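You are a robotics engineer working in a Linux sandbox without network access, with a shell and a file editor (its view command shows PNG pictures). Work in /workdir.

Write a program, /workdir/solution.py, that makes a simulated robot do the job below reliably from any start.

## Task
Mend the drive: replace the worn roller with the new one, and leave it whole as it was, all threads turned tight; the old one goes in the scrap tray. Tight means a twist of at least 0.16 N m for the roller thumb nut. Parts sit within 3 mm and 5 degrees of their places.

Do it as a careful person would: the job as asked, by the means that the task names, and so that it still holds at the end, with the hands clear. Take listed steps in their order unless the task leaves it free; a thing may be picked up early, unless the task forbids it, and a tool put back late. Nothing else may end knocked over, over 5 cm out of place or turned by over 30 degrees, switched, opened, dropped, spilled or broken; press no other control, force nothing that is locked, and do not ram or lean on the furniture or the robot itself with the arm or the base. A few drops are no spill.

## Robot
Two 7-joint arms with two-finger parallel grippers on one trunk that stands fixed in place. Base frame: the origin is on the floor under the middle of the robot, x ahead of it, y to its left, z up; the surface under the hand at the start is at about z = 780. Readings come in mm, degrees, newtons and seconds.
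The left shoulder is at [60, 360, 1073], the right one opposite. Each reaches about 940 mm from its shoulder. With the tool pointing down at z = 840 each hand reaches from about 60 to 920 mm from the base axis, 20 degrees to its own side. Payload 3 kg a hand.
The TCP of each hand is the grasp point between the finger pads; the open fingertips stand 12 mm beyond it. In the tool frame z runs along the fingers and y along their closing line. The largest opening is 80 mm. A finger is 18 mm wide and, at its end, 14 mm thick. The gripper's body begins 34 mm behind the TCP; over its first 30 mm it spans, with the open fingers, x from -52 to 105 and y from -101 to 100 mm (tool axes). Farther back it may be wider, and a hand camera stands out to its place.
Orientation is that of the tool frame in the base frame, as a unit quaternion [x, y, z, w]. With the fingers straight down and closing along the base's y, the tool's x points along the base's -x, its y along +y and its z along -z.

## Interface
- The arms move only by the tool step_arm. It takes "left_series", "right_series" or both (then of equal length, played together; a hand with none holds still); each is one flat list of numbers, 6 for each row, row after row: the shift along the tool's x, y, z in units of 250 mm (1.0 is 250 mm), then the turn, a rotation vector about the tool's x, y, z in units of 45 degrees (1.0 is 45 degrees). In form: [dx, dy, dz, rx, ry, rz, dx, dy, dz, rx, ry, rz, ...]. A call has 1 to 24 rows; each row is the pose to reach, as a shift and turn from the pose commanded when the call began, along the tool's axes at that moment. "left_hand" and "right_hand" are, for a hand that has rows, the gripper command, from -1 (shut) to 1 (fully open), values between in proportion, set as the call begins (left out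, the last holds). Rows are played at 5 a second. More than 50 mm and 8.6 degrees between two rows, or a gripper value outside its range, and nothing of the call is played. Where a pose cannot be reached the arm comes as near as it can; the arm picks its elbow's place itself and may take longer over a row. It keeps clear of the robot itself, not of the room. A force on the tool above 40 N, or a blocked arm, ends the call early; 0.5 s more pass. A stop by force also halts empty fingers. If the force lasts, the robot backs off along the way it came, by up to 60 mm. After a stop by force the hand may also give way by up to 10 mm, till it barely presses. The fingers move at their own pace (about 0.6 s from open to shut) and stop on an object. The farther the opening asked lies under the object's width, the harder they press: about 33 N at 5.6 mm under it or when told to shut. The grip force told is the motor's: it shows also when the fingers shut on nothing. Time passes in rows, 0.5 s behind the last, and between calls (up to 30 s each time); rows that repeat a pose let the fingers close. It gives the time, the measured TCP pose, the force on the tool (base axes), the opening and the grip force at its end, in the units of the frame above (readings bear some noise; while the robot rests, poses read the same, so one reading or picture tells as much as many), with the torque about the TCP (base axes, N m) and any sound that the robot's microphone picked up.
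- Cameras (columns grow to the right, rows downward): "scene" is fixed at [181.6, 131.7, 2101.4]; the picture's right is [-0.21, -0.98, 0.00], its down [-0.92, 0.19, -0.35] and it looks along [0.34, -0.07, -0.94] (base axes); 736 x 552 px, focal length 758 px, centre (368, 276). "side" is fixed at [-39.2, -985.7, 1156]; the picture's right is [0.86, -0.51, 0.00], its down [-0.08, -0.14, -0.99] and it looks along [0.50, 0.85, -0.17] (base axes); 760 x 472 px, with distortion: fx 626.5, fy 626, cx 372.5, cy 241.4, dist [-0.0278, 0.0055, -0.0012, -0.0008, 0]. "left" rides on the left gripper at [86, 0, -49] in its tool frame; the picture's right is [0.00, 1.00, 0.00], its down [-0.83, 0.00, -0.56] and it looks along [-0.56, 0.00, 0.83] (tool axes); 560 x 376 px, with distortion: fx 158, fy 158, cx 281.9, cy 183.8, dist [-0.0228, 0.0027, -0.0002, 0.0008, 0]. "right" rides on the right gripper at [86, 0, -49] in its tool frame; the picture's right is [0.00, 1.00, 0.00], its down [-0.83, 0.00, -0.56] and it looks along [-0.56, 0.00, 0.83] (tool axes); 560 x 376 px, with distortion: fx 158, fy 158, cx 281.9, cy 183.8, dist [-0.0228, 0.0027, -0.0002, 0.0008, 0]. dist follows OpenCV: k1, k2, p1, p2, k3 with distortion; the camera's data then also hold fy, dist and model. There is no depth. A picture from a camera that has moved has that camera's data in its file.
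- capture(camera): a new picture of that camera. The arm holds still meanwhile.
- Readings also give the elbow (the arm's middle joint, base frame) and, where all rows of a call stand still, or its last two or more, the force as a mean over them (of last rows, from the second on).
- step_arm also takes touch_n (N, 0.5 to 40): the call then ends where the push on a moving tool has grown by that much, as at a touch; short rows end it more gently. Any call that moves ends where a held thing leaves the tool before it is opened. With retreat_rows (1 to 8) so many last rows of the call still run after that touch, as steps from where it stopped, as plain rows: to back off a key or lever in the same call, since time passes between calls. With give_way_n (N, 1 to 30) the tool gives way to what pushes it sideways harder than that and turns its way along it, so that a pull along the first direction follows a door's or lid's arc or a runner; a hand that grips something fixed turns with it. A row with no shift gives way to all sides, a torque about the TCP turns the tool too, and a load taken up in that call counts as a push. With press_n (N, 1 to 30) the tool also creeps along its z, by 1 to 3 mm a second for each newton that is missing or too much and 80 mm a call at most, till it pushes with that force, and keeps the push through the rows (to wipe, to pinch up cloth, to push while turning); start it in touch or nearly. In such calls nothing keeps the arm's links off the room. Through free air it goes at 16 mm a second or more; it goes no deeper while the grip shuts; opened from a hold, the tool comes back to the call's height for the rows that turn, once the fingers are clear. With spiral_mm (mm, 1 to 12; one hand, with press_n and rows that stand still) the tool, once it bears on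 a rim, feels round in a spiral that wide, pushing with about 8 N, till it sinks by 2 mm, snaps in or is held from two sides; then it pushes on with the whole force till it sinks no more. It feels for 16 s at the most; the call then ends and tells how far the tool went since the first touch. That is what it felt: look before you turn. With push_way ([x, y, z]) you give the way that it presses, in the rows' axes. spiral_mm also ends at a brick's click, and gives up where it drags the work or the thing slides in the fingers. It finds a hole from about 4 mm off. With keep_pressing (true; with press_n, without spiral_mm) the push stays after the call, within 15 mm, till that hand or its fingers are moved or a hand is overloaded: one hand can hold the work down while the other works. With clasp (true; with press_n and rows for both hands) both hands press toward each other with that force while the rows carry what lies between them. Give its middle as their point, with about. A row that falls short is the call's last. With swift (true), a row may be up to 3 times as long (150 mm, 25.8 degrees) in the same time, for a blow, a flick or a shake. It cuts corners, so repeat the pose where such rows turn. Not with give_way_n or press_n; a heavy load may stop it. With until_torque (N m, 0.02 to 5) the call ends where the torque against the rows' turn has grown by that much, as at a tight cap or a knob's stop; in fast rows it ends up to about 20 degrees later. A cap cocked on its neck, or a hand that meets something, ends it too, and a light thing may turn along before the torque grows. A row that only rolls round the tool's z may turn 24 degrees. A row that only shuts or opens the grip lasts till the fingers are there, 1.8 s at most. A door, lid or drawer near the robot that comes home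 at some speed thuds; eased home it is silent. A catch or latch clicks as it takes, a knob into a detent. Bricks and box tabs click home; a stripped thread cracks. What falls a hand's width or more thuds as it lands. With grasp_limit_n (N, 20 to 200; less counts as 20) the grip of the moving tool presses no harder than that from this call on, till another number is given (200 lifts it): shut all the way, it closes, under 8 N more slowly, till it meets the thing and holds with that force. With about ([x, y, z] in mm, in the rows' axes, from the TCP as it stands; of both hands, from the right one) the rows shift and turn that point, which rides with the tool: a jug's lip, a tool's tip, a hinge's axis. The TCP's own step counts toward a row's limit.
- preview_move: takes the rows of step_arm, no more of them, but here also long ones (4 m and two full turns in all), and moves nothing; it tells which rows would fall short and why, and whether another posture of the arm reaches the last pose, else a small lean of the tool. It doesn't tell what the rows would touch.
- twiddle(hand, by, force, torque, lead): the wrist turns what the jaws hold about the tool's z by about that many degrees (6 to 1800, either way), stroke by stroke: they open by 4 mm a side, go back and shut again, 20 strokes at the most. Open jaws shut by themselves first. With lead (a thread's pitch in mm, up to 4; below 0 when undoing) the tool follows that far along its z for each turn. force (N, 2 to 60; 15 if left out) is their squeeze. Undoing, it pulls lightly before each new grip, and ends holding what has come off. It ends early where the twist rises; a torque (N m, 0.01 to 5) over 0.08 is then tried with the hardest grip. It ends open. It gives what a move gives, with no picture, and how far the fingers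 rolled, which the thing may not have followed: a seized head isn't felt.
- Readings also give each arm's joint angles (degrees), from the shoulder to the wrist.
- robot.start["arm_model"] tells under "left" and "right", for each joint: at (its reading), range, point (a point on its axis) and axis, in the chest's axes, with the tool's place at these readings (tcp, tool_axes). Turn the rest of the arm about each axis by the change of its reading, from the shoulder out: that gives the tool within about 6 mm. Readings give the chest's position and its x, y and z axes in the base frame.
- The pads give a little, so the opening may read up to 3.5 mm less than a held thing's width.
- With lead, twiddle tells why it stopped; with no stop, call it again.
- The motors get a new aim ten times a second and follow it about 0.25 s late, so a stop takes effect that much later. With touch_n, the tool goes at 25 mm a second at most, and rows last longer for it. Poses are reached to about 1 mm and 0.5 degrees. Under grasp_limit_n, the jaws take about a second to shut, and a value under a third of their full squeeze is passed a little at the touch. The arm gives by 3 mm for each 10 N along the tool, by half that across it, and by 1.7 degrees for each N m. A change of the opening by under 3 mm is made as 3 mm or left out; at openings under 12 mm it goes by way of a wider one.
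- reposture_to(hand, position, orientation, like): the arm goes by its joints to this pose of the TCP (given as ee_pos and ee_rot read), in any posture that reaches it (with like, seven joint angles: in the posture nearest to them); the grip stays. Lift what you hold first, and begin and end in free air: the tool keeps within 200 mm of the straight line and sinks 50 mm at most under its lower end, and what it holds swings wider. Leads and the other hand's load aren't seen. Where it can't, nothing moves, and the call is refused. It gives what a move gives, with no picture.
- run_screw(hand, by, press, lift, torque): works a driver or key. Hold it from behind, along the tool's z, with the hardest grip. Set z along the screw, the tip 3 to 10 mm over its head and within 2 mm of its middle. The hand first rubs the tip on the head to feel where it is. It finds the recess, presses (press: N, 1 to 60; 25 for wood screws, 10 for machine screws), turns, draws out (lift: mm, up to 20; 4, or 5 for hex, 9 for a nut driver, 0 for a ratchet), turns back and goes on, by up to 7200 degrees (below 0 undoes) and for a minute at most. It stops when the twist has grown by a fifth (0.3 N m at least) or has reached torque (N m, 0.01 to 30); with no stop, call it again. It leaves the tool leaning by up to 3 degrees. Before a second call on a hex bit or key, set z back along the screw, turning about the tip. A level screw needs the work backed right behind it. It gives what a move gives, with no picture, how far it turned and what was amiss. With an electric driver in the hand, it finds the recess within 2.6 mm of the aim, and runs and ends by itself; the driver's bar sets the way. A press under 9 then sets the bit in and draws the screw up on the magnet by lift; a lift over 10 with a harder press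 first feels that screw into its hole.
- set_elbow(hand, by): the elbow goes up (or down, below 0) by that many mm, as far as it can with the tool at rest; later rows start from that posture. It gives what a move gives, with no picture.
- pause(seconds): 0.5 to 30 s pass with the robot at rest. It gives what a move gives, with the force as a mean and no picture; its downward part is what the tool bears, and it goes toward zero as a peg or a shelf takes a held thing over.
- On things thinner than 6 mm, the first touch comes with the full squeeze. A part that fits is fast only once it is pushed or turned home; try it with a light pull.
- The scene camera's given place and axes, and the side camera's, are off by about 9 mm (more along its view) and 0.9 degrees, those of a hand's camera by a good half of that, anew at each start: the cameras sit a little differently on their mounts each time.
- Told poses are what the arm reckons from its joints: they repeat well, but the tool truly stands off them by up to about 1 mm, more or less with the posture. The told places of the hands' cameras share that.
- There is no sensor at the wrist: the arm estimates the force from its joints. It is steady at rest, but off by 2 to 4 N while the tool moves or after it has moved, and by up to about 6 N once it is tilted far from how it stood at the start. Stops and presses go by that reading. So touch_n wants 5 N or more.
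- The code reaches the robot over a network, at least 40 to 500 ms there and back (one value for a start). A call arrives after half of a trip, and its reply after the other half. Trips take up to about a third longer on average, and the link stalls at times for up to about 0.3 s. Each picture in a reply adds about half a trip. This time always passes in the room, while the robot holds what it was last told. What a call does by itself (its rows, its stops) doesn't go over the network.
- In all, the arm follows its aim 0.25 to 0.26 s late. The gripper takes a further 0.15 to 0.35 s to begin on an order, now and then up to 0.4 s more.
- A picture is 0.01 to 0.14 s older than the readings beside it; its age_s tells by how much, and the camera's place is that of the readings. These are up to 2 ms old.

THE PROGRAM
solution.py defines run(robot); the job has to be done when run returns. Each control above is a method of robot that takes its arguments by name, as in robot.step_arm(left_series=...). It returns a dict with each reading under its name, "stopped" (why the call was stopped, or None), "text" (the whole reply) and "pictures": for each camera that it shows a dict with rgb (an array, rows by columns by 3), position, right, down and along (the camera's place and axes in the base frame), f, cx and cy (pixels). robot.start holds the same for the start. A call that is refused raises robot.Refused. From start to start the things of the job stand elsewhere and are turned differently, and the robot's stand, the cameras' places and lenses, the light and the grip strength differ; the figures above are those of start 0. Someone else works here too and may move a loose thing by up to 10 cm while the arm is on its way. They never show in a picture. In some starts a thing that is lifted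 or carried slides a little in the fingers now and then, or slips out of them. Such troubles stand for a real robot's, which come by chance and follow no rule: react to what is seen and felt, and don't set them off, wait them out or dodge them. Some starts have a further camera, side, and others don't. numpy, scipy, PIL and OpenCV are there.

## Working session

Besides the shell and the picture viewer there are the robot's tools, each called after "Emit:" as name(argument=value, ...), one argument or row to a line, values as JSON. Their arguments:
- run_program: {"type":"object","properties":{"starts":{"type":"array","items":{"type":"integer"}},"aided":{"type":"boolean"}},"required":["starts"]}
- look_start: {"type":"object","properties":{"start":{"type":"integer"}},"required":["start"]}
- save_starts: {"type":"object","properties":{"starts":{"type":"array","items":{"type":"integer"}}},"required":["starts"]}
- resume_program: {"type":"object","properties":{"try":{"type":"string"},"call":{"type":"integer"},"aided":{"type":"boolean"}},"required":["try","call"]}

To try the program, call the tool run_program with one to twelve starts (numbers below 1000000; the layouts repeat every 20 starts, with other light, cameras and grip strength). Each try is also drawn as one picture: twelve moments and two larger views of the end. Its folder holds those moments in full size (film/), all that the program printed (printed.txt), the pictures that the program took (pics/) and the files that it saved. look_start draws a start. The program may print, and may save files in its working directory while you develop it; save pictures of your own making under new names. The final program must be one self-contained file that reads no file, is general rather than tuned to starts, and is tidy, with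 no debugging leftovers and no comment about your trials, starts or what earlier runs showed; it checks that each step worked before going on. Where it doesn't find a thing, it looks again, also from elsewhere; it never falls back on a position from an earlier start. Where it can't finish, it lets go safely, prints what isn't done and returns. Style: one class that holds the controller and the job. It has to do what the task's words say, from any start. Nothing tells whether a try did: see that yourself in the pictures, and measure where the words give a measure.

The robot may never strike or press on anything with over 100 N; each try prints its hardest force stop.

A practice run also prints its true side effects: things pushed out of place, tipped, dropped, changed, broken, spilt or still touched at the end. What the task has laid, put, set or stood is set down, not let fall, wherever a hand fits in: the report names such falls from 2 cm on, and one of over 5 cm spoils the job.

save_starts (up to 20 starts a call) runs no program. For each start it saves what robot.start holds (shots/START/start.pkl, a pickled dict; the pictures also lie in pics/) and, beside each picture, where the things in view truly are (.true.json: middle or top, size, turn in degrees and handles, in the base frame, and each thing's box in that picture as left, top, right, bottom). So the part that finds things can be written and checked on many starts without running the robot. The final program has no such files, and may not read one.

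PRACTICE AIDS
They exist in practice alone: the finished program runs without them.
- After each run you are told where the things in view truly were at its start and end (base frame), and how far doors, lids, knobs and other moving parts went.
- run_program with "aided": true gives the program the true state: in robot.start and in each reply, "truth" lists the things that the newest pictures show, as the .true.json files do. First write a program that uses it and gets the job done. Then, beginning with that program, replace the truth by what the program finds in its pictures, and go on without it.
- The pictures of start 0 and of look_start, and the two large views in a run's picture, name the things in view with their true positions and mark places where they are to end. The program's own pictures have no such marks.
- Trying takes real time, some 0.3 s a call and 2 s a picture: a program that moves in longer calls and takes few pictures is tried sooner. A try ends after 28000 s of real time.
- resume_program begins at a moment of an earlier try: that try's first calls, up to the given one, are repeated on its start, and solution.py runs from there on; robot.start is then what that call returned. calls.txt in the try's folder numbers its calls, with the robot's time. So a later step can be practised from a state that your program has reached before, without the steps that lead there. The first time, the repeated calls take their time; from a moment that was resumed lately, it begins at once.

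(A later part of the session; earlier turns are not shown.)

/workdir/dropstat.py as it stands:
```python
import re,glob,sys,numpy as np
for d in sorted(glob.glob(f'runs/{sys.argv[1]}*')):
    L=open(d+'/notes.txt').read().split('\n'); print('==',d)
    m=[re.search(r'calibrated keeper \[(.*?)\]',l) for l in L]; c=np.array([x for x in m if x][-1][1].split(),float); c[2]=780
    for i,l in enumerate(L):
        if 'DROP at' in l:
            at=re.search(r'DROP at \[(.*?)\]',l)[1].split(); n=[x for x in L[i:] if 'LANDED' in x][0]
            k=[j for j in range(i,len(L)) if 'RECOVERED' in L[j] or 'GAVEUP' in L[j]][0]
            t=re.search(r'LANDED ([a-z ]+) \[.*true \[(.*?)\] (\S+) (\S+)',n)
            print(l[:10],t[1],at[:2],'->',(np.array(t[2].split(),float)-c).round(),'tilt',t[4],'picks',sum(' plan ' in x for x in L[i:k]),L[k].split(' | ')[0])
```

Emit:
run_program(
  starts=[44,49,57],
  aided=true,
)

```text
start 44: the program ran to its end; ended at 1257 s after 681 calls; force stops 0; side effects: none; picture: runs/020_start44/film.png
truly, at the start (base frame, mm): new roller middle [674.0, -209.0, 787.0], turned 169.0 degrees; roller keeper middle [701.0, 0.0, 856.0], turned -90.0 degrees; roller thumb nut middle [701.0, 0.0, 869.0], turned -90.0 degrees; worn roller middle [701.0, 0.0, 837.0], turned -90.0 degrees; scrap tray top [690.0, 185.0, 784.0], turned -90.0 degrees; scrap tray middle [690.0, 185.0, 793.0], turned -90.0 degrees; cross screwdriver middle [680.0, 385.0, 795.0], turned -77.0 degrees; insulating tape middle [874.0, 233.0, 789.0], turned -111.0 degrees
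truly, at the end (base frame, mm): new roller middle [701.0, 0.0, 837.0], turned 170.0 degrees; roller keeper middle [701.0, -1.0, 856.0], turned -90.0 degrees; roller thumb nut middle [701.0, 0.0, 869.0], turned -101.0 degrees; worn roller middle [690.0, 185.0, 791.0], turned -90.0 degrees; scrap tray top [691.0, 185.0, 784.0], turned -90.0 degrees; scrap tray middle [691.0, 185.0, 793.0], turned -90.0 degrees; drive leaflet middle [1038.0, 42.0, 913.0], turned -92.0 degrees; insulating tape middle [874.0, 233.0, 789.0], turned -111.0 degrees; hook-up wire middle [928.0, -214.0, 781.0]; cross screwdriver middle [680.0, 385.0, 795.0], turned -77.0 degrees
truly, parts that move: circuit breaker lever turns from 0 (shut) to 50 (open) degrees: -0 at the start, -0 to -0 on the way, -0 at the end
   STOP t=854 right [716.9, -255.8, 930.1] 44.0 out of reach

start 49: the program ran to its end; ended at 1316 s after 777 calls; force stops 0; side effects: none; picture: runs/020_start49/film.png
truly, at the start (base frame, mm): new roller middle [769.0, -193.0, 787.0], turned -35.0 degrees; roller spacer middle [751.0, 0.0, 848.0], turned -90.0 degrees; roller keeper middle [751.0, 0.0, 856.0], turned -90.0 degrees; roller thumb nut middle [751.0, 0.0, 869.0], turned -90.0 degrees; worn roller middle [751.0, 0.0, 837.0], turned -90.0 degrees; scrap tray top [740.0, 185.0, 784.0], turned -90.0 degrees; scrap tray middle [740.0, 185.0, 793.0], turned -90.0 degrees; cross screwdriver middle [730.0, 385.0, 795.0], turned -77.0 degrees; insulating tape middle [923.0, 233.0, 789.0], turned -111.0 degrees
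truly, at the end (base frame, mm): new roller middle [751.0, 0.0, 837.0], turned -36.0 degrees; roller spacer middle [751.0, 0.0, 848.0], turned -111.0 degrees; roller keeper middle [752.0, 0.0, 856.0], turned 90.0 degrees; roller thumb nut middle [938.0, -229.0, 788.0], turned 64.0 degrees; worn roller middle [740.0, 185.0, 791.0], turned -90.0 degrees; scrap tray top [740.0, 185.0, 784.0], turned -90.0 degrees; scrap tray middle [740.0, 185.0, 793.0], turned -90.0 degrees; insulating tape middle [923.0, 233.0, 789.0], turned -111.0 degrees; hook-up wire middle [979.0, -214.0, 782.0]; cross screwdriver middle [730.0, 385.0, 795.0], turned -77.0 degrees; drive leaflet middle [1191.0, 31.0, 913.0], turned -87.0 degrees; pliers middle [959.0, 421.0, 788.0], turned -108.0 degrees
truly, parts that move: circuit breaker lever turns from 0 (shut) to 50 (open) degrees: -0 at the start, -0 to -0 on the way, -0 at the end
   STOP t=324 right [753.2, -129.3, 897.5] 0.0 stopped in row 6 (right hand): the held thing left the tool; the commanded pose is now the measured one
   STOP t=552 right [751.4, -190.8, 842.1] 0.0 stopped in row 2 (right hand): the held thing left the tool; the commanded pose is now the measured one
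   STOP t=835 right [811.5, -219.5, 1000.9] 0.0 stopped in row 3 (right hand): the held thing left the tool; the commanded pose is now the measured one
   STOP t=1004 right [784.0, -197.0, 946.2] 0.0 stopped in row 18 (right hand): the held thing left the tool; the commanded pose is now the measured one
   STOP t=1201 right [794.6, -70.7, 1025.3] 80.2 out of reach
   STOP t=1230 left [837.4, 216.1, 1017.4] 80.2 out of reach
   STOP t=1296 right [840.3, -240.6, 1025.0] 80.2 out of reach
gave up thumb nut the thumb nut was not found

start 57: the program ran to its end; ended at 1569 s after 765 calls; force stops 2, the hardest at 40 N; side effects: none; picture: runs/020_start57/film.png
truly, at the start (base frame, mm): new roller middle [808.0, -235.0, 787.0], turned -79.0 degrees; roller spacer middle [701.0, -50.0, 848.0], turned -90.0 degrees; roller keeper middle [701.0, -50.0, 856.0], turned -90.0 degrees; roller thumb nut middle [701.0, -50.0, 869.0], turned -90.0 degrees; worn roller middle [701.0, -50.0, 837.0], turned -90.0 degrees; scrap tray top [690.0, 135.0, 784.0], turned -90.0 degrees; scrap tray middle [690.0, 135.0, 793.0], turned -90.0 degrees; cross screwdriver middle [680.0, 335.0, 795.0], turned -77.0 degrees; insulating tape middle [874.0, 183.0, 789.0], turned -111.0 degrees
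truly, at the end (base frame, mm): 
truly, parts that move: circuit breaker lever turns from 0 (shut) to 50 (open) degrees: -0 at the start, -0 to -0 on the way, -0 at the end
   STOP t=530 right [777.9, -193.5, 876.9] 39.0 stopped in row 4 (right hand): the force on the tool passed its limit at 40 N (the readings are from after the
   STOP t=600 right [773.6, -194.0, 877.1] 39.5 stopped in row 4 (right hand): the force on the tool passed its limit at 40 N (the readings are from after the
   STOP t=997 right [701.5, -88.5, 867.0] 29.1 stopped in row 3 (right hand): it sank and bears again, or is held from two sides; the commanded pose is now t
   STOP t=1323 left [633.9, -178.0, 1039.0] 46.9 out of reach
```

```bash
cd /workdir && python dropstat.py 020 | cut -c1-130; echo; grep -v -E " (stud|held|twiddle) " runs/020_start57/notes.txt | awk '($1>930 && $1<1130) || ($1>1230&&$1<1400)' | grep -v STOP | cut -c1-160 | sed 's/ | tcp/ @/'; grep -E "thumb nut" runs/020_start49/notes.txt | awk '$1>1150' | cut -c1-130 | head -14
```

```text
== runs/020_start44
 504 #54 r new roller ['-4.', '-204.'] -> [  60. -219.  213.] tilt 0 picks 0  529 #59 r RECOVERED
 560 #64 r new roller ['-4.', '-204.'] -> [ -25. -204.    7.] tilt 0 picks 0  581 #67 r RECOVERED
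 645 #79 r spacer ['-7.', '-197.'] -> [ -21. -195.    4.] tilt 180 picks 0  666 #82 r RECOVERED
 697 #87 r spacer ['-5.', '-206.'] -> [ -15. -206.    4.] tilt 0 picks 0  718 #90 r RECOVERED
 788 #102  keeper ['20.', '-255.'] -> [  83. -254.    4.] tilt 0 picks 0  814 #107 r RECOVERED
 845 #112  keeper ['17.', '-255.'] -> [  80. -255.    4.] tilt 0 picks 0  872 #117 r RECOVERED
 945 #129  thumb nut ['26.', '-191.'] -> [   0. -190.    8.] tilt 180 picks 0  972 #134 r RECOVERED
1006 #139  thumb nut ['26.', '-190.'] -> [  12. -183.    8.] tilt 0 picks 0 1026 #142 r RECOVERED
== runs/020_start49
 507 #54 r new roller ['35.', '-188.'] -> [  60. -220.  213.] tilt 0 picks 0  534 #59 r RECOVERED
 637 #77 r spacer ['26.', '-188.'] -> [  11. -188.    4.] tilt 180 picks 0  657 #80 r RECOVERED
 692 #85 r spacer ['26.', '-188.'] -> [   7. -189.    4.] tilt 0 picks 0  713 #88 r RECOVERED
 788 #100  keeper ['27.', '-190.'] -> [  80. -199.    4.] tilt 0 picks 0  814 #105 r RECOVERED
 849 #110  keeper ['26.', '-190.'] -> [  80. -199.    4.] tilt 0 picks 0  875 #115 r RECOVERED
 954 #129  thumb nut ['26.', '-191.'] -> [  -1. -189.    8.] tilt 180 picks 0  980 #134 r RECOVERED
1012 #139  thumb nut ['27.', '-190.'] -> [ 187. -229.    8.] tilt 180 picks 0 1316 #190 l GAVEUP the thumb nut was not found
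== runs/020_start57
 532 #53 r new roller ['77.', '-143.'] -> [  53. -144.    7.] tilt 180 picks 0  562 #58 r RECOVERED
 601 #63 r new roller ['73.', '-144.'] -> [  62. -220.  212.] tilt 180 picks 0  631 #68 r RECOVERED
 718 #80 r spacer ['-13.', '-150.'] -> [ -14. -150.    4.] tilt 0 picks 0  742 #83 r RECOVERED
 785 #88 r spacer ['-14.', '-148.'] -> [ -14. -150.    4.] tilt 0 picks 0  808 #91 r RECOVERED
 922 #110  keeper ['-26.', '-190.'] -> [   4. -290.    4.] tilt 0 picks 0  954 #115 r RECOVERED
1048 #128  thumb nut ['26.', '-190.'] -> [  16. -208.    8.] tilt 0 picks 0 1071 #131 r RECOVERED
1109 #136  thumb nut ['26.', '-190.'] -> [  16. -208.    8.] tilt 0 picks 1 1243 #156 r RECOVERED

 939 #111 r LANDED keeper [ 683.7 -241.2  837.7] h-89.6 t83.0 q0.00 | true [ 705 -340  784] -90.0 0 @ [690.2, -241.0, 1041.4] w80.0
 945 #113 r seen keeper [ 750.9 -213.2  784.7] h78.9 t0.0 q0.85 | true [ 705 -340  784] -90.0 0 @ [753.9, -240.8, 902.2] w80.0
 954 #115 r seen keeper [ 751.2 -213.6  784.7] h78.9 t0.0 q0.95 | true [ 705 -340  784] -90.0 0 @ [821.4, -212.5, 902.9] w80.0
 954 #115 r RECOVERED @ [821.4, -212.5, 902.9] w80.0
 962 #117 r seen keeper [ 751.3 -213.6  784.7] h78.9 t0.0 q0.95 | true [ 705 -340  784] -90.0 0 @ [820.8, -214.4, 903.2] w80.0
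 962 #117 r plan keeper [ 788.5 -220.9  794.4] h168.9 t8.0 q46.00 | true [ 705 -340  784] -90.0 0 @ [820.8, -214.4, 903.2] w80.0
 972 #118 r hover keeper [ 751.2 -213.8  784.8] h78.8 t0.0 q0.95 | true [ 705 -340  784] -90.0 0 @ [788.7, -220.9, 812.7] w46.0
 992 #120 r in hand keeper [701.4 -50.9 867.1] h0.2 t0.2 q0.92 | true [ 705 -340  784] -90.0 0 @ [701.7, -88.7, 877.0] w29.1
 998 #121 r in hand keeper [701.  -50.8 857.1] h0.7 t0.6 q0.79 | true [701 -50 856] 90.0 1 @ [701.6, -88.6, 867.0] w29.1
1007 #123 r seen keeper [700.8 -50.3 856.9] h-0.0 t0.0 q0.77 | true [701 -50 856] 90.0 1 @ [700.1, 19.2, 902.3] w80.0
1016 #125 r seen thumb nut [ 717.9 -258.   789.2] h-0.0 t0.0 q0.89 | true [ 717 -258  788] 87.0 0 @ [782.2, -240.2, 902.7] w80.0
1016 #125 r plan thumb nut [ 717.9 -258.   795.7] h-0.0 t0.0 q48.00 | true [ 717 -258  788] 87.0 0 @ [782.2, -240.2, 902.7] w80.0
1022 #126 r hover thumb nut [ 717.9 -258.   789.1] h-0.0 t0.0 q0.89 | true [ 717 -258  788] 87.0 0 @ [718.2, -258.3, 822.6] w48.1
1048 #128 r DROP at [  26. -190.   45.] @ [727.2, -240.6, 825.6] w31.2
1065 #129 r LANDED thumb nut [ 733.7 -240.7  824. ] h-179.9 t78.3 q0.00 | true [ 717 -258  788] 87.0 0 @ [742.6, -241.2, 1040.0] w80.0
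1071 #131 r seen thumb nut [ 711.4 -240.7  788.9] h0.1 t0.0 q0.77 | true [ 717 -258  788] 87.0 0 @ [804.1, -240.7, 902.7] w80.0
1071 #131 r RECOVERED @ [804.1, -240.7, 902.7] w80.0
1078 #133 r seen thumb nut [ 711.2 -240.7  789.3] h0.0 t0.0 q0.74 | true [ 717 -258  788] 87.0 0 @ [780.7, -241.2, 902.8] w80.0
1078 #133 r plan thumb nut [ 711.2 -240.7  795.8] h-0.0 t0.0 q48.00 | true [ 717 -258  788] 87.0 0 @ [780.7, -241.2, 902.8] w80.0
1084 #134 r hover thumb nut [ 711.2 -240.7  789.2] h0.0 t0.0 q0.88 | true [ 717 -258  788] 87.0 0 @ [711.2, -240.7, 822.5] w48.1
1109 #136 r DROP at [  26. -190.   46.] @ [727.0, -240.3, 826.4] w30.8
1126 #137 r LANDED thumb nut [ 733.5 -240.1  825.4] h-179.3 t83.1 q0.00 | true [ 717 -258  788] 87.0 0 @ [742.8, -240.5, 1040.9] w79.8
1243 #156 r seen thumb nut [ 722.1 -288.1  789.2] h0.1 t0.0 q0.72 | true [ 717 -258  788] 87.0 0 @ [782.7, -293.3, 902.6] w79.6
1243 #156 r RECOVERED @ [782.7, -293.3, 902.6] w79.6
1250 #158 r seen thumb nut [ 722.3 -288.   789.2] h0.1 t0.0 q0.75 | true [ 717 -258  788] 87.0 0 @ [792.2, -287.9, 902.6] w79.6
1250 #158 r plan thumb nut [ 722.3 -288.   795.7] h-0.0 t0.0 q48.00 | true [ 717 -258  788] 87.0 0 @ [792.2, -287.9, 902.6] w79.6
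1257 #159 r hover thumb nut [ 722.4 -288.   789.3] h0.1 t0.0 q0.90 | true [ 717 -258  788] 87.0 0 @ [722.4, -288.4, 822.7] w47.7
1286 #160 l handover @ [701.1, 6.9, 1040.2] w31.2
1334 #163 r seen thumb nut [ 636.2 -178.7  789.1] h30.1 t0.0 q0.90 | true [ 717 -258  788] 87.0 0 @ [705.4, -177.6, 902.9] w80.0
1334 #163 r plan thumb nut [ 636.2 -178.7  795.6] h40.0 t0.0 q48.00 | true [ 717 -258  788] 87.0 0 @ [705.4, -177.6, 902.9] w80.0
1340 #164 r hover thumb nut [ 636.2 -178.6  789.1] h30.1 t0.0 q0.88 | true [ 717 -258  788] 87.0 0 @ [636.4, -178.7, 822.8] w48.1
1355 #166 r in hand thumb nut [700.9 -50.1 877.5] h-9.5 t0.5 q0.78 | true [ 717 -258  788] 87.0 0 @ [701.6, -50.4, 885.5] w30.8
1161 #164 r far thumb nut [784.  -46.9 834.7] h-0.0 t0.0 q0.24 | true [ 938 -229  788] 64.0 180 | tcp [756.7, -13.6, 1020.0] w80.2
1161 #164 r far thumb nut [787.6  61.3 800. ] h-0.0 t0.0 q0.23 | true [ 938 -229  788] 64.0 180 | tcp [756.7, -13.6, 1020.0] w80.2
1168 #166 r far thumb nut [1007.8 -354.2  793.5] h-0.0 t10.6 q0.21 | true [ 938 -229  788] 64.0 180 | tcp [823.8, -230.7, 1020.2] 
1168 #166 r far thumb nut [1006.4 -377.   793.2] h0.0 t0.0 q0.20 | true [ 938 -229  788] 64.0 180 | tcp [823.8, -230.7, 1020.2] w8
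1180 #168 l far thumb nut [786.   21.4 834.7] h-0.0 t0.0 q0.27 | true [ 938 -229  788] 64.0 180 | tcp [803.5, 136.4, 1020.3] w80.2
1180 #168 l far thumb nut [785.3  36.1 849.5] h0.0 t11.5 q0.26 | true [ 938 -229  788] 64.0 180 | tcp [803.5, 136.4, 1020.3] w80.2
1193 #170 r seen thumb nut [794.7 -37.3 845.1] h10.1 t53.7 q0.37 | true [ 938 -229  788] 64.0 180 | tcp [795.9, -70.1, 902.4] w80.
1212 #172 l seen thumb nut [872.9 201.4 812.2] h-5.3 t18.7 q0.53 | true [ 938 -229  788] 64.0 180 | tcp [800.9, 82.8, 902.0] w80.2
1222 #174 l seen thumb nut [776.6  51.9 857.5] h-2.0 t31.7 q0.36 | true [ 938 -229  788] 64.0 180 | tcp [838.0, 216.5, 901.8] w80.
1241 #176 r seen thumb nut [ 913.5 -248.   810.7] h-0.2 t22.7 q0.42 | true [ 938 -229  788] 64.0 180 | tcp [851.0, -354.7, 902.4] 
1252 #178 r seen thumb nut [ 925.9 -228.7  796.8] h4.7 t28.2 q0.55 | true [ 938 -229  788] 64.0 180 | tcp [844.2, -258.6, 902.5] w
1265 #180 r again thumb nut [ 937.6 -227.9  788.6] h3.9 t0.0 q0.42 | true [ 938 -229  788] 64.0 180 | tcp [842.6, -241.3, 901.7] w
1271 #182 r seen thumb nut [ 929.1 -235.4  796. ] h77.2 t67.7 q0.59 | true [ 938 -229  788] 64.0 180 | tcp [851.2, -375.9, 901.4] 
1282 #184 r seen thumb nut [ 928.4 -228.4  795.4] h50.5 t71.7 q0.59 | true [ 938 -229  788] 64.0 180 | tcp [843.4, -247.4, 902.1] 
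```

```bash
cd /workdir && wc -l core.py && sed -n 1,420p core.py
```

```text
1123 core.py
"""Replace the worn roller of a wire drive.

The stack on the drive's shaft (thumb nut, keeper, spacer, roller) is taken
down, the worn roller is laid in the scrap tray, and the stack is built up
again on the new roller. Every part is found and measured with the hand
cameras before it is picked, and looked at again after it was put somewhere.

Units are mm and degrees. Poses are 4 x 4 matrices in the base frame. The
drive's frame has its origin on the bench under the shaft, x pointing away from
the robot and y along the keeper. A part's frame lies in its middle.
"""
from contextlib import suppress
from functools import partial
from itertools import product
from operator import itemgetter
from types import SimpleNamespace as Record

import cv2
import numpy as np
from scipy.spatial.transform import Rotation

UP = np.array([0.0, 0.0, 1.0])
inv = np.linalg.inv
first, second = itemgetter(0), itemgetter(1)


def frame(position=(0, 0, 0), turn=(0, 0, 0)):
    """Pose from a position and a rotation vector."""
    pose = np.eye(4)
    pose[:3, :3] = Rotation.from_rotvec(turn, degrees=True).as_matrix()
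    pose[:3, 3] = position
    return pose


def spin(angle):
    return frame(turn=angle * UP)


def moved(pose, shift, turn=(0, 0, 0)):
    """The pose shifted, and turned about its own origin, in base axes."""
    result = frame(turn=turn) @ pose
    result[:3, 3] = pose[:3, 3] + shift
    return result


def at_height(pose, z):
    return moved(pose, (z - pose[2, 3]) * UP)


def apply(pose, points):
    return np.asarray(points) @ pose[:3, :3].T + pose[:3, 3]


def tilt(pose):
    """Rotation vector that takes the nearer vertical to the pose's z axis."""
    axis = pose[:3, 2] * (1 if pose[2, 2] >= 0 else -1)
    hinge = np.cross(UP, axis)
    return hinge * np.degrees(np.arccos(min(axis[2], 1.0))) / max(np.linalg.norm(hinge), 1e-9)


def levelled(pose):
    return moved(pose, 0, -tilt(pose))


def heading(pose):
    """Turn of the pose about the vertical, read from its y axis."""
    side = levelled(pose)[:3, 1]
    return np.degrees(np.arctan2(-side[0], side[1]))


def wrap(angle, around=0.0, period=360.0):
    return (angle - around + period / 2) % period - period / 2 + around


def apart(a, b):
    """Horizontal distance between two poses."""
    return np.linalg.norm(a[:2, 3] - b[:2, 3])


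def lean_of(pose):
    return np.linalg.norm(tilt(pose))


def ramp(values, zero, one):
    return np.clip((values - zero) / (one - zero), 0, 1)


def mesh(xs, ys):
    return np.stack(np.meshgrid(xs, ys, [0.0], indexing="ij"), axis=-1)[:, :, 0]


# An outline is an array of edge samples: point, tangent, and the normals of the two faces that meet there.

def circle(radius, z, face, rim=False, y=0.0):
    angles = np.linspace(0, 2 * np.pi, int(12 + 1.6 * radius), endpoint=False)
    out = np.c_[np.cos(angles), np.sin(angles), 0 * angles]
    cap = np.tile(face * UP, (len(angles), 1))
    return np.stack([radius * out + [0, y, z], np.cross(UP, out), cap, out if rim else cap], axis=1)


def disc(radius, bottom, top, marks):
    rings = [circle(r, z, face, r == radius) for z, face in ((top, 1), (bottom, -1)) for r in (radius, *marks)]
    return np.concatenate(rings)


def rectangle(half_x, half_y, z, face, step=4.0):
    half, axes = (half_x, half_y), np.eye(3)
    return np.array([[t * axes[i] + side * half[1 - i] * axes[1 - i] + z * UP, axes[i], face * UP, side * axes[1 - i]]
                     for i in (0, 1) for side in (-1, 1)
                     for t in np.linspace(2.5 - half[i], half[i] - 2.5, int(2 * half[i] / step))])


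def placed(outline, pose):
    result = outline @ pose[:3, :3].T
    result[:, 0] += pose[:3, 3]
    return result


def is_round(part):
    return part.size[0] == part.size[1]


def lowest(part, pose):
    return apply(pose, part.outline[:, 0])[:, 2].min()


def stencil(part, step, angle=0.0):
    """A square grid in a part's plane, with weights that sum to 1 on its coloured band and to -1 just outside."""
    half = np.array(part.size[:2]) / 2
    count = int((np.linalg.norm(half) + 8) / step)
    grid = mesh(*[step * np.arange(-count, count + 1)] * 2)
    local = apply(spin(-angle), grid)[..., :2]
    depth = half[0] - np.linalg.norm(local, axis=-1) if is_round(part) else (half - np.abs(local)).min(axis=-1)
    inside = (depth >= part.band[0]) & (depth <= part.band[1])
    outside = (depth < part.band[0] - 2) & (depth > part.band[0] - 7)
    return grid, inside / inside.sum() - outside / outside.sum()


BAR = np.concatenate([rectangle(15, 58, 4 * face, face) for face in (1, -1)])
HOLES = np.concatenate([circle(r, 4 * face, face, y=y) for face in (1, -1) for r, y in ((3.3, -49), (4.9, 0), (3.3, 49))])

# size: across the jaws, along the keeper, high. seat: height of the middle over the bench when fitted.
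# rise: the TCP's height over the middle in a grip. gap: room between open jaw and part on the drive.
# band: how far inside its contour the face shows its colour. proof: the least evidence that counts as a find.
NUT = Record(name="thumb nut", size=(32, 32, 17), seat=88.5, rise=6.5, gap=8, colour="dark", band=(1, 7), proof=0.48,
             outline=np.concatenate([disc(16, -2.5, 8.2, []), circle(3.8, 8.2, 1), circle(3.8, -8.5, -1), circle(9, -8.5, -1)]))
KEEPER = Record(name="keeper", size=(30, 116, 8), seat=76, rise=8.5, gap=7, colour="yellow", band=(1, 10), proof=0.5,
                outline=np.concatenate([BAR, HOLES]))
SPACER = Record(name="spacer", size=(24, 24, 8), seat=68, rise=8.7, gap=7, colour="pale", band=(1, 6), proof=0.46,
                outline=disc(12, -4, 4, [5.2]))
WORN = Record(name="worn roller", size=(40, 40, 14), seat=57, rise=8, gap=3, colour="rust", band=(1, 4.5), proof=0.26,
              outline=disc(19.7, -7, 7, [15, 10]))
NEW = Record(name="new roller", size=(40, 40, 14), seat=57, rise=8, gap=3, colour="blue", band=(5.5, 9.5), proof=0.28,
             outline=disc(19.7, -7, 7, [15, 10, 5.3]))
TRAY = Record(name="scrap tray", size=(100, 110, 26), colour="red", band=(1, 25), proof=0.6,
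              outline=rectangle(50, 55, 13, 1, 6))
PARTS = (NUT, KEEPER, SPACER, WORN, NEW, TRAY)

# The fixed body of the drive as boxes: x from, x to, y from, y to, top.
DRIVE = [(-51, 119, -85, 85, 6), (-34, 68, -62, 62, 46), (46, 64, -58, 36, 60), (39, 67, -14, 14, 70),
         (64, 116, 6, 52, 72), (-11, 25, 40, 58, 72), (-11, 25, -58, -40, 72), (16, 22, 25, 68, 60),
         (16, 22, -68, -25, 60), (-3, 3, 46, 52, 83), (-3, 3, -52, -46, 83), (-4, 4, -4, 4, 94)]
STUD_TOP = 94.0
KNOB = 2.85
TRAY_FLOOR = 4.0
THREAD_LENGTH = 7.5
PITCH = 1.25
TIGHT = 0.16
TIGHTEN_TO = 0.25
TRIES = 12
BENCH_GUESS = 780.0
TRAVEL = 122.0
LOW_TRAVEL = 62.0
HAND_OVER = 260.0
BACK = 225.0
FINGERTIP = 12.0
REACH = 792.0
SIDE = {"right": -1, "left": 1}
DOWN = frame(turn=(0, 180, 0))


class GaveUp(Exception):
    """A step that could not be done."""


class RollerJob:
    """The arm controller, the vision and the job."""

    def __init__(self, robot):
        self.robot = robot
        self.state = robot.start
        self.aim = {hand: self.tool(hand) for hand in SIDE}
        self.mount = {hand: np.zeros(6) for hand in SIDE}
        self.hand = "right"
        self.drive = frame((0, 0, BENCH_GUESS))
        self.where = {}
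        self.seats = {}
        self.held = None
        self.grasp = None
        self.width = 0.0
        self.misses = []

    # Arm control

    @property
    def bench(self):
        return self.drive[2, 3]

    def reading(self, name):
        return self.state[f"{self.hand}_{name}"]

    def tool(self, hand=None):
        hand = hand or self.hand
        return frame(self.state[hand + "_ee_pos"], Rotation.from_quat(self.state[hand + "_ee_rot"]).as_rotvec(degrees=True))

    def play(self, poses, opening=None, **options):
        """Run one call through the given poses. Returns why it stopped early, or None."""
        steps = [inv(self.aim[self.hand]) @ pose for pose in poses]
        rows = [np.r_[s[:3, 3] / 250, Rotation.from_matrix(s[:3, :3]).as_rotvec(degrees=True) / 45] for s in steps]
        options[self.hand + "_series"] = np.concatenate(rows).tolist()
        if opening is not None:
            options[self.hand + "_hand"] = float(np.clip(opening / 40 - 1, -1, 1))
        self.state = self.robot.step_arm(**options)
        miss = inv(self.tool()) @ poses[-1]
        is_short = np.linalg.norm(miss[:3, 3]) > 5 or Rotation.from_matrix(miss[:3, :3]).magnitude() > 0.1
        stopped = self.state["stopped"] or ("out of reach" if is_short else None)
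        self.aim[self.hand] = self.tool() if stopped or "press_n" in options else poses[-1]
        return stopped

    def move(self, *goals, step=45.0, opening=None, **options):
        """Go straight from pose to pose, rolling the way that the wrist allows. Returns why it stopped early, or None."""
        start, side, poses = self.aim[self.hand], SIDE[self.hand], []
        facing = wrap(heading(start), side * (self.reading("joint angles")[6] - 25))
        for goal in goals:
            roll = wrap(heading(goal) - facing)
            roll = roll if abs(roll) < 3 else wrap(heading(goal), -side * 70) - facing
            shift, lean = goal[:3, 3] - start[:3, 3], tilt(goal) - tilt(start)
            count = int(max(np.linalg.norm(shift) / step, (abs(roll) + np.linalg.norm(lean)) / 8.2) + 0.99)
            poses += [frame(start[:3, 3] + t * shift, tilt(start) + t * lean) @ spin(facing + t * roll) @ DOWN
                      for t in np.linspace(0, 1, count + 1)[1:]]
            start, facing = goal, facing + roll
        for i in range(0, len(poses), 24):
            stopped = self.play(poses[i:i + 24], opening, **options)
            if stopped:
                return stopped
        self.trust_reading(0.4)
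        return None

    def trust_reading(self, share):
        """Draw the reckoned command toward the measured pose, so that small errors do not add up."""
        aim, tool = self.aim[self.hand], self.tool()
        turn = Rotation.from_matrix(tool[:3, :3] @ aim[:3, :3].T).as_rotvec(degrees=True)
        self.aim[self.hand] = moved(aim, share * (tool[:3, 3] - aim[:3, 3]), share * turn)

    def settle(self, goal, within=0.4):
        """Work off what the joints' friction leaves of a move, in free air."""
        for _ in range(4):
            if np.abs(self.tool()[:3, 3] - goal[:3, 3]).max() < within:
                break
            self.trust_reading(0.6)
            if self.move(goal):
                break

    def jaws(self, opening):
        self.play([self.aim[self.hand]] * 2, opening)

    def rise(self, height=TRAVEL):
        aim = self.aim[self.hand]
        return self.move(at_height(aim, max(aim[2, 3], self.bench + height)))

    def travel(self, goal, opening=None):
        """Go up to the travelling height and across to over the goal."""
        return self.rise() or self.move(at_height(goal, max(goal[2, 3], self.bench + TRAVEL)), opening=opening)

    def straighten(self):
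        """Point the tool down where it is, and bring the arm back to the kind of posture that it began in, if it can."""
        self.move(frame(self.reading("ee_pos")) @ DOWN)
        with suppress(self.robot.Refused):
            self.state = self.robot.reposture_to(hand=self.hand, position=list(self.reading("ee_pos")), orientation=[0, 1, 0, 0],
                                                 like=list(self.robot.start[self.hand + "_joint angles"]))
        self.aim[self.hand] = self.tool()

    def shoulder(self, hand):
        return np.array([60.0, 360.0 * SIDE[hand], self.state["chest position"][2]])

    def stretch(self, tool, hand=None):
        """How far the arm has to reach out for a tool pose."""
        return np.linalg.norm(tool[:3, 3] - 207 * tool[:3, 2] - self.shoulder(hand or self.hand))

    def stand_by(self):
        self.rise(270)
        self.move(frame((430, 450 * SIDE[self.hand], self.bench + 290)) @ DOWN, opening=80)

    def use(self, hand):
        if hand != self.hand:
            self.stand_by()
            self.hand = hand

    # Pictures

    def view_of(self, picture, hand=None):
        axes = np.array([picture["right"], picture["down"], picture["along"]], float).T
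        told = frame(picture["position"], Rotation.from_matrix(axes).as_rotvec(degrees=True))
        rgb = picture["rgb"].astype(np.float32)
        view = Record(told=told, pose=told, rgb=cv2.GaussianBlur(rgb, (0, 0), 0.7), maps={},
                      focal=np.array([picture["f"], picture.get("fy", picture["f"])]),
                      centre=np.array([picture["cx"], picture["cy"]]), dist=picture.get("dist", np.zeros(5)),
                      open=np.ones(rgb.shape[:2], np.float32))
        view.open[:3] = view.open[-3:] = view.open[:, :3] = view.open[:, -3:] = 0
        if hand:
            view.pose = told @ frame(self.mount[hand][:3], self.mount[hand][3:])
            self.hide_gripper(view, hand)
        return view

    def hide_gripper(self, view, hand):
        inner = self.state[hand + "_grip_width"] / 2 - 1.5
        solids = [[(x, y, z) for x in (-30, 33) for y in (-100, 100) for z in (-35, -60)]]
        for side in (-1, 1):
            tip, knee, root = ([(x, side * (inner + y), z) for x in (-half, half) for y in span]
                               for half, span, z in ((10, (0, 14), 12.5), (10, (0, 16), -9), (12, (12, 34), -36)))
            solids += [tip + knee, knee + root]
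        for solid in solids:
            corners = self.project(view, apply(self.tool(hand), solid))
            cv2.fillConvexPoly(view.open, cv2.convexHull(np.round(corners).astype(np.int32)), 0)

    def snap(self, opening=None):
        self.play([self.aim[self.hand]], opening)
        return self.view_of(self.robot.capture(camera=self.hand)["pictures"][self.hand], self.hand)

    def look(self, place, turn=0.0, ahead=0.0, height=TRAVEL):
        """Picture from over a place. With ahead = 86 the camera, and not the TCP, stands over it."""
        goal = frame((*place[:2], self.bench + height)) @ spin(turn) @ frame((ahead, 0, 0)) @ DOWN
        if self.where:
            goal = moved(goal, -max(apply(inv(self.drive), goal[:3, 3])[0] - BACK + 55, 0) * self.drive[:3, 0])
        back = (self.shoulder(self.hand) - goal[:3, 3]) * [1, 1, 0]
        goal = moved(goal, back / np.linalg.norm(back) * max(self.stretch(goal) - REACH, 0))
        self.travel(goal)
        return self.snap(None if self.held else 80)

    @staticmethod
    def project(view, points):
        local = (points - view.pose[:3, 3]) @ view.pose[:3, :3]
        depth = np.maximum(local[..., 2], 1.0)
        x, y = local[..., 0] / depth, local[..., 1] / depth
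        k1, k2, p1, p2, k3 = view.dist
        r2 = np.minimum(x * x + y * y, 8.0)
        gain = 1 + r2 * (k1 + r2 * (k2 + r2 * k3))
        bent = [x * gain + 2 * p1 * x * y + p2 * (r2 + 2 * x * x), y * gain + p1 * (r2 + 2 * y * y) + 2 * p2 * x * y]
        return np.stack(bent, axis=-1) * view.focal + view.centre

    @staticmethod
    def sample(image, pixels):
        table = pixels.reshape(-1, pixels.shape[-2], 2).astype(np.float32)
        return cv2.remap(image, table, None, cv2.INTER_LINEAR).reshape(pixels.shape[:-1] + image.shape[2:])

    # Fitting outlines to edges

    def find_edges(self, view, outline, reach):
        """For the samples in sight: the nearest clear edge across the outline, its normal and its weight."""
        sight = view.pose[:3, 3] - outline[:, 0]
        facing = np.einsum("nkj,nj->nk", outline[:, 2:], sight).max(axis=1) / np.linalg.norm(sight, axis=1)
        pixels = self.project(view, outline[:, 0])
        seen = (facing > 0.08) & (self.sample(view.open, pixels) > 0.99)
        if not seen.any():
            return seen, np.zeros((0, 2)), np.zeros((0, 2)), np.zeros(0)
        pixels = pixels[seen]
        along = self.project(view, outline[seen, 0] + 0.1 * outline[seen, 1]) - pixels
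        along /= np.linalg.norm(along, axis=1, keepdims=True) + 1e-9
        normal = along[:, ::-1] * [1, -1]
        offsets = np.arange(-reach - 1, reach + 1.1, 0.5)
        line = pixels[:, None] + offsets[:, None] * normal[:, None]
        profile = sum(self.sample(view.rgb, line + k * along[:, None]) for k in (-1, 0, 1)) / 3
        slope = np.linalg.norm(profile[:, 2:] - profile[:, :-2], axis=2)
        before, here, after, offsets = slope[:, :-2], slope[:, 1:-1], slope[:, 2:], offsets[2:-2]
        contrast = here / (profile[:, 2:-2].mean(axis=2) + 40) * ((here >= before) & (here >= after))
        best = np.arange(len(pixels)), np.argmax(np.sqrt(contrast) * np.exp(-0.5 * (offsets / reach) ** 2), axis=1)
        between = (before - after)[best] / np.minimum((before - 2 * here + after)[best], -1e-6)
        offset = offsets[best[1]] + 0.25 * np.clip(between, -1, 1)
        return seen, pixels + offset[:, None] * normal, normal, np.clip(contrast[best] / 0.12, 0, 1) ** 2

    def solve(self, views, model, spread, reaches):
        """Robust least squares on the model's parameters. Returns them and the share of the outline seen."""
        values, stiffness = np.zeros(len(spread)), 1 / np.square(spread)
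        for reach in reaches:
            found = [self.find_edges(view, outline, reach) for view, outline in zip(views, model(values))]
            strength = np.concatenate([edges[3] for edges in found])
            if len(strength) < 12:
                return values, 0.0

            def misses(trial):
                return np.concatenate([((self.project(view, outline[seen, 0]) - pixels) * normal).sum(axis=1)
                                       for view, outline, (seen, pixels, normal, _) in zip(views, model(trial), found)])

            miss = misses(values)
            slopes = np.stack([(misses(values + 0.01 * unit) - miss) / 0.01 for unit in np.eye(len(values))], axis=1)
            change = np.zeros(len(values))
            for _ in range(4):
                weight = strength / (1 + ((miss + slopes @ change) / (0.4 * reach)) ** 2) ** 2
                change = -np.linalg.solve(slopes.T @ (weight[:, None] * slopes) + np.diag(stiffness),
                                          slopes.T @ (weight * miss) + stiffness * values)
            values = values + change
        return values, float(np.mean(strength * np.exp(-0.5 * misses(values) ** 2)))

    def fit(self, views, part, pose, spread, reaches=(4, 3, 2, 2, 1.5, 1.5)):
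        """Refine a part's pose. spread: how far it may be off across, in height, in tilt and in heading."""
        across, height, lean, turn = spread

        def model(values):
            return [placed(part.outline, moved(pose, values[:3], values[3:]))] * len(views)

        turn = 0.01 if is_round(part) else turn
        values, support = self.solve(views, model, [across, across, height, lean, lean, turn], reaches)
        return moved(pose, values[:3], values[3:]), support

    def calibrate(self, views, keeper, place_spread, height_spread):
        """Find how the camera truly sits on the hand, together with the pose of the fitted keeper."""
        start = self.mount[self.hand]
        clear_of_nut = (np.abs(BAR[:, 0, 1]) > 24) & ((BAR[:, 0, 2] > 0) | (BAR[:, 3, 1] == 0))
        outline = np.concatenate([BAR[clear_of_nut], placed(NUT.outline, frame((NUT.seat - KEEPER.seat) * UP))])
```

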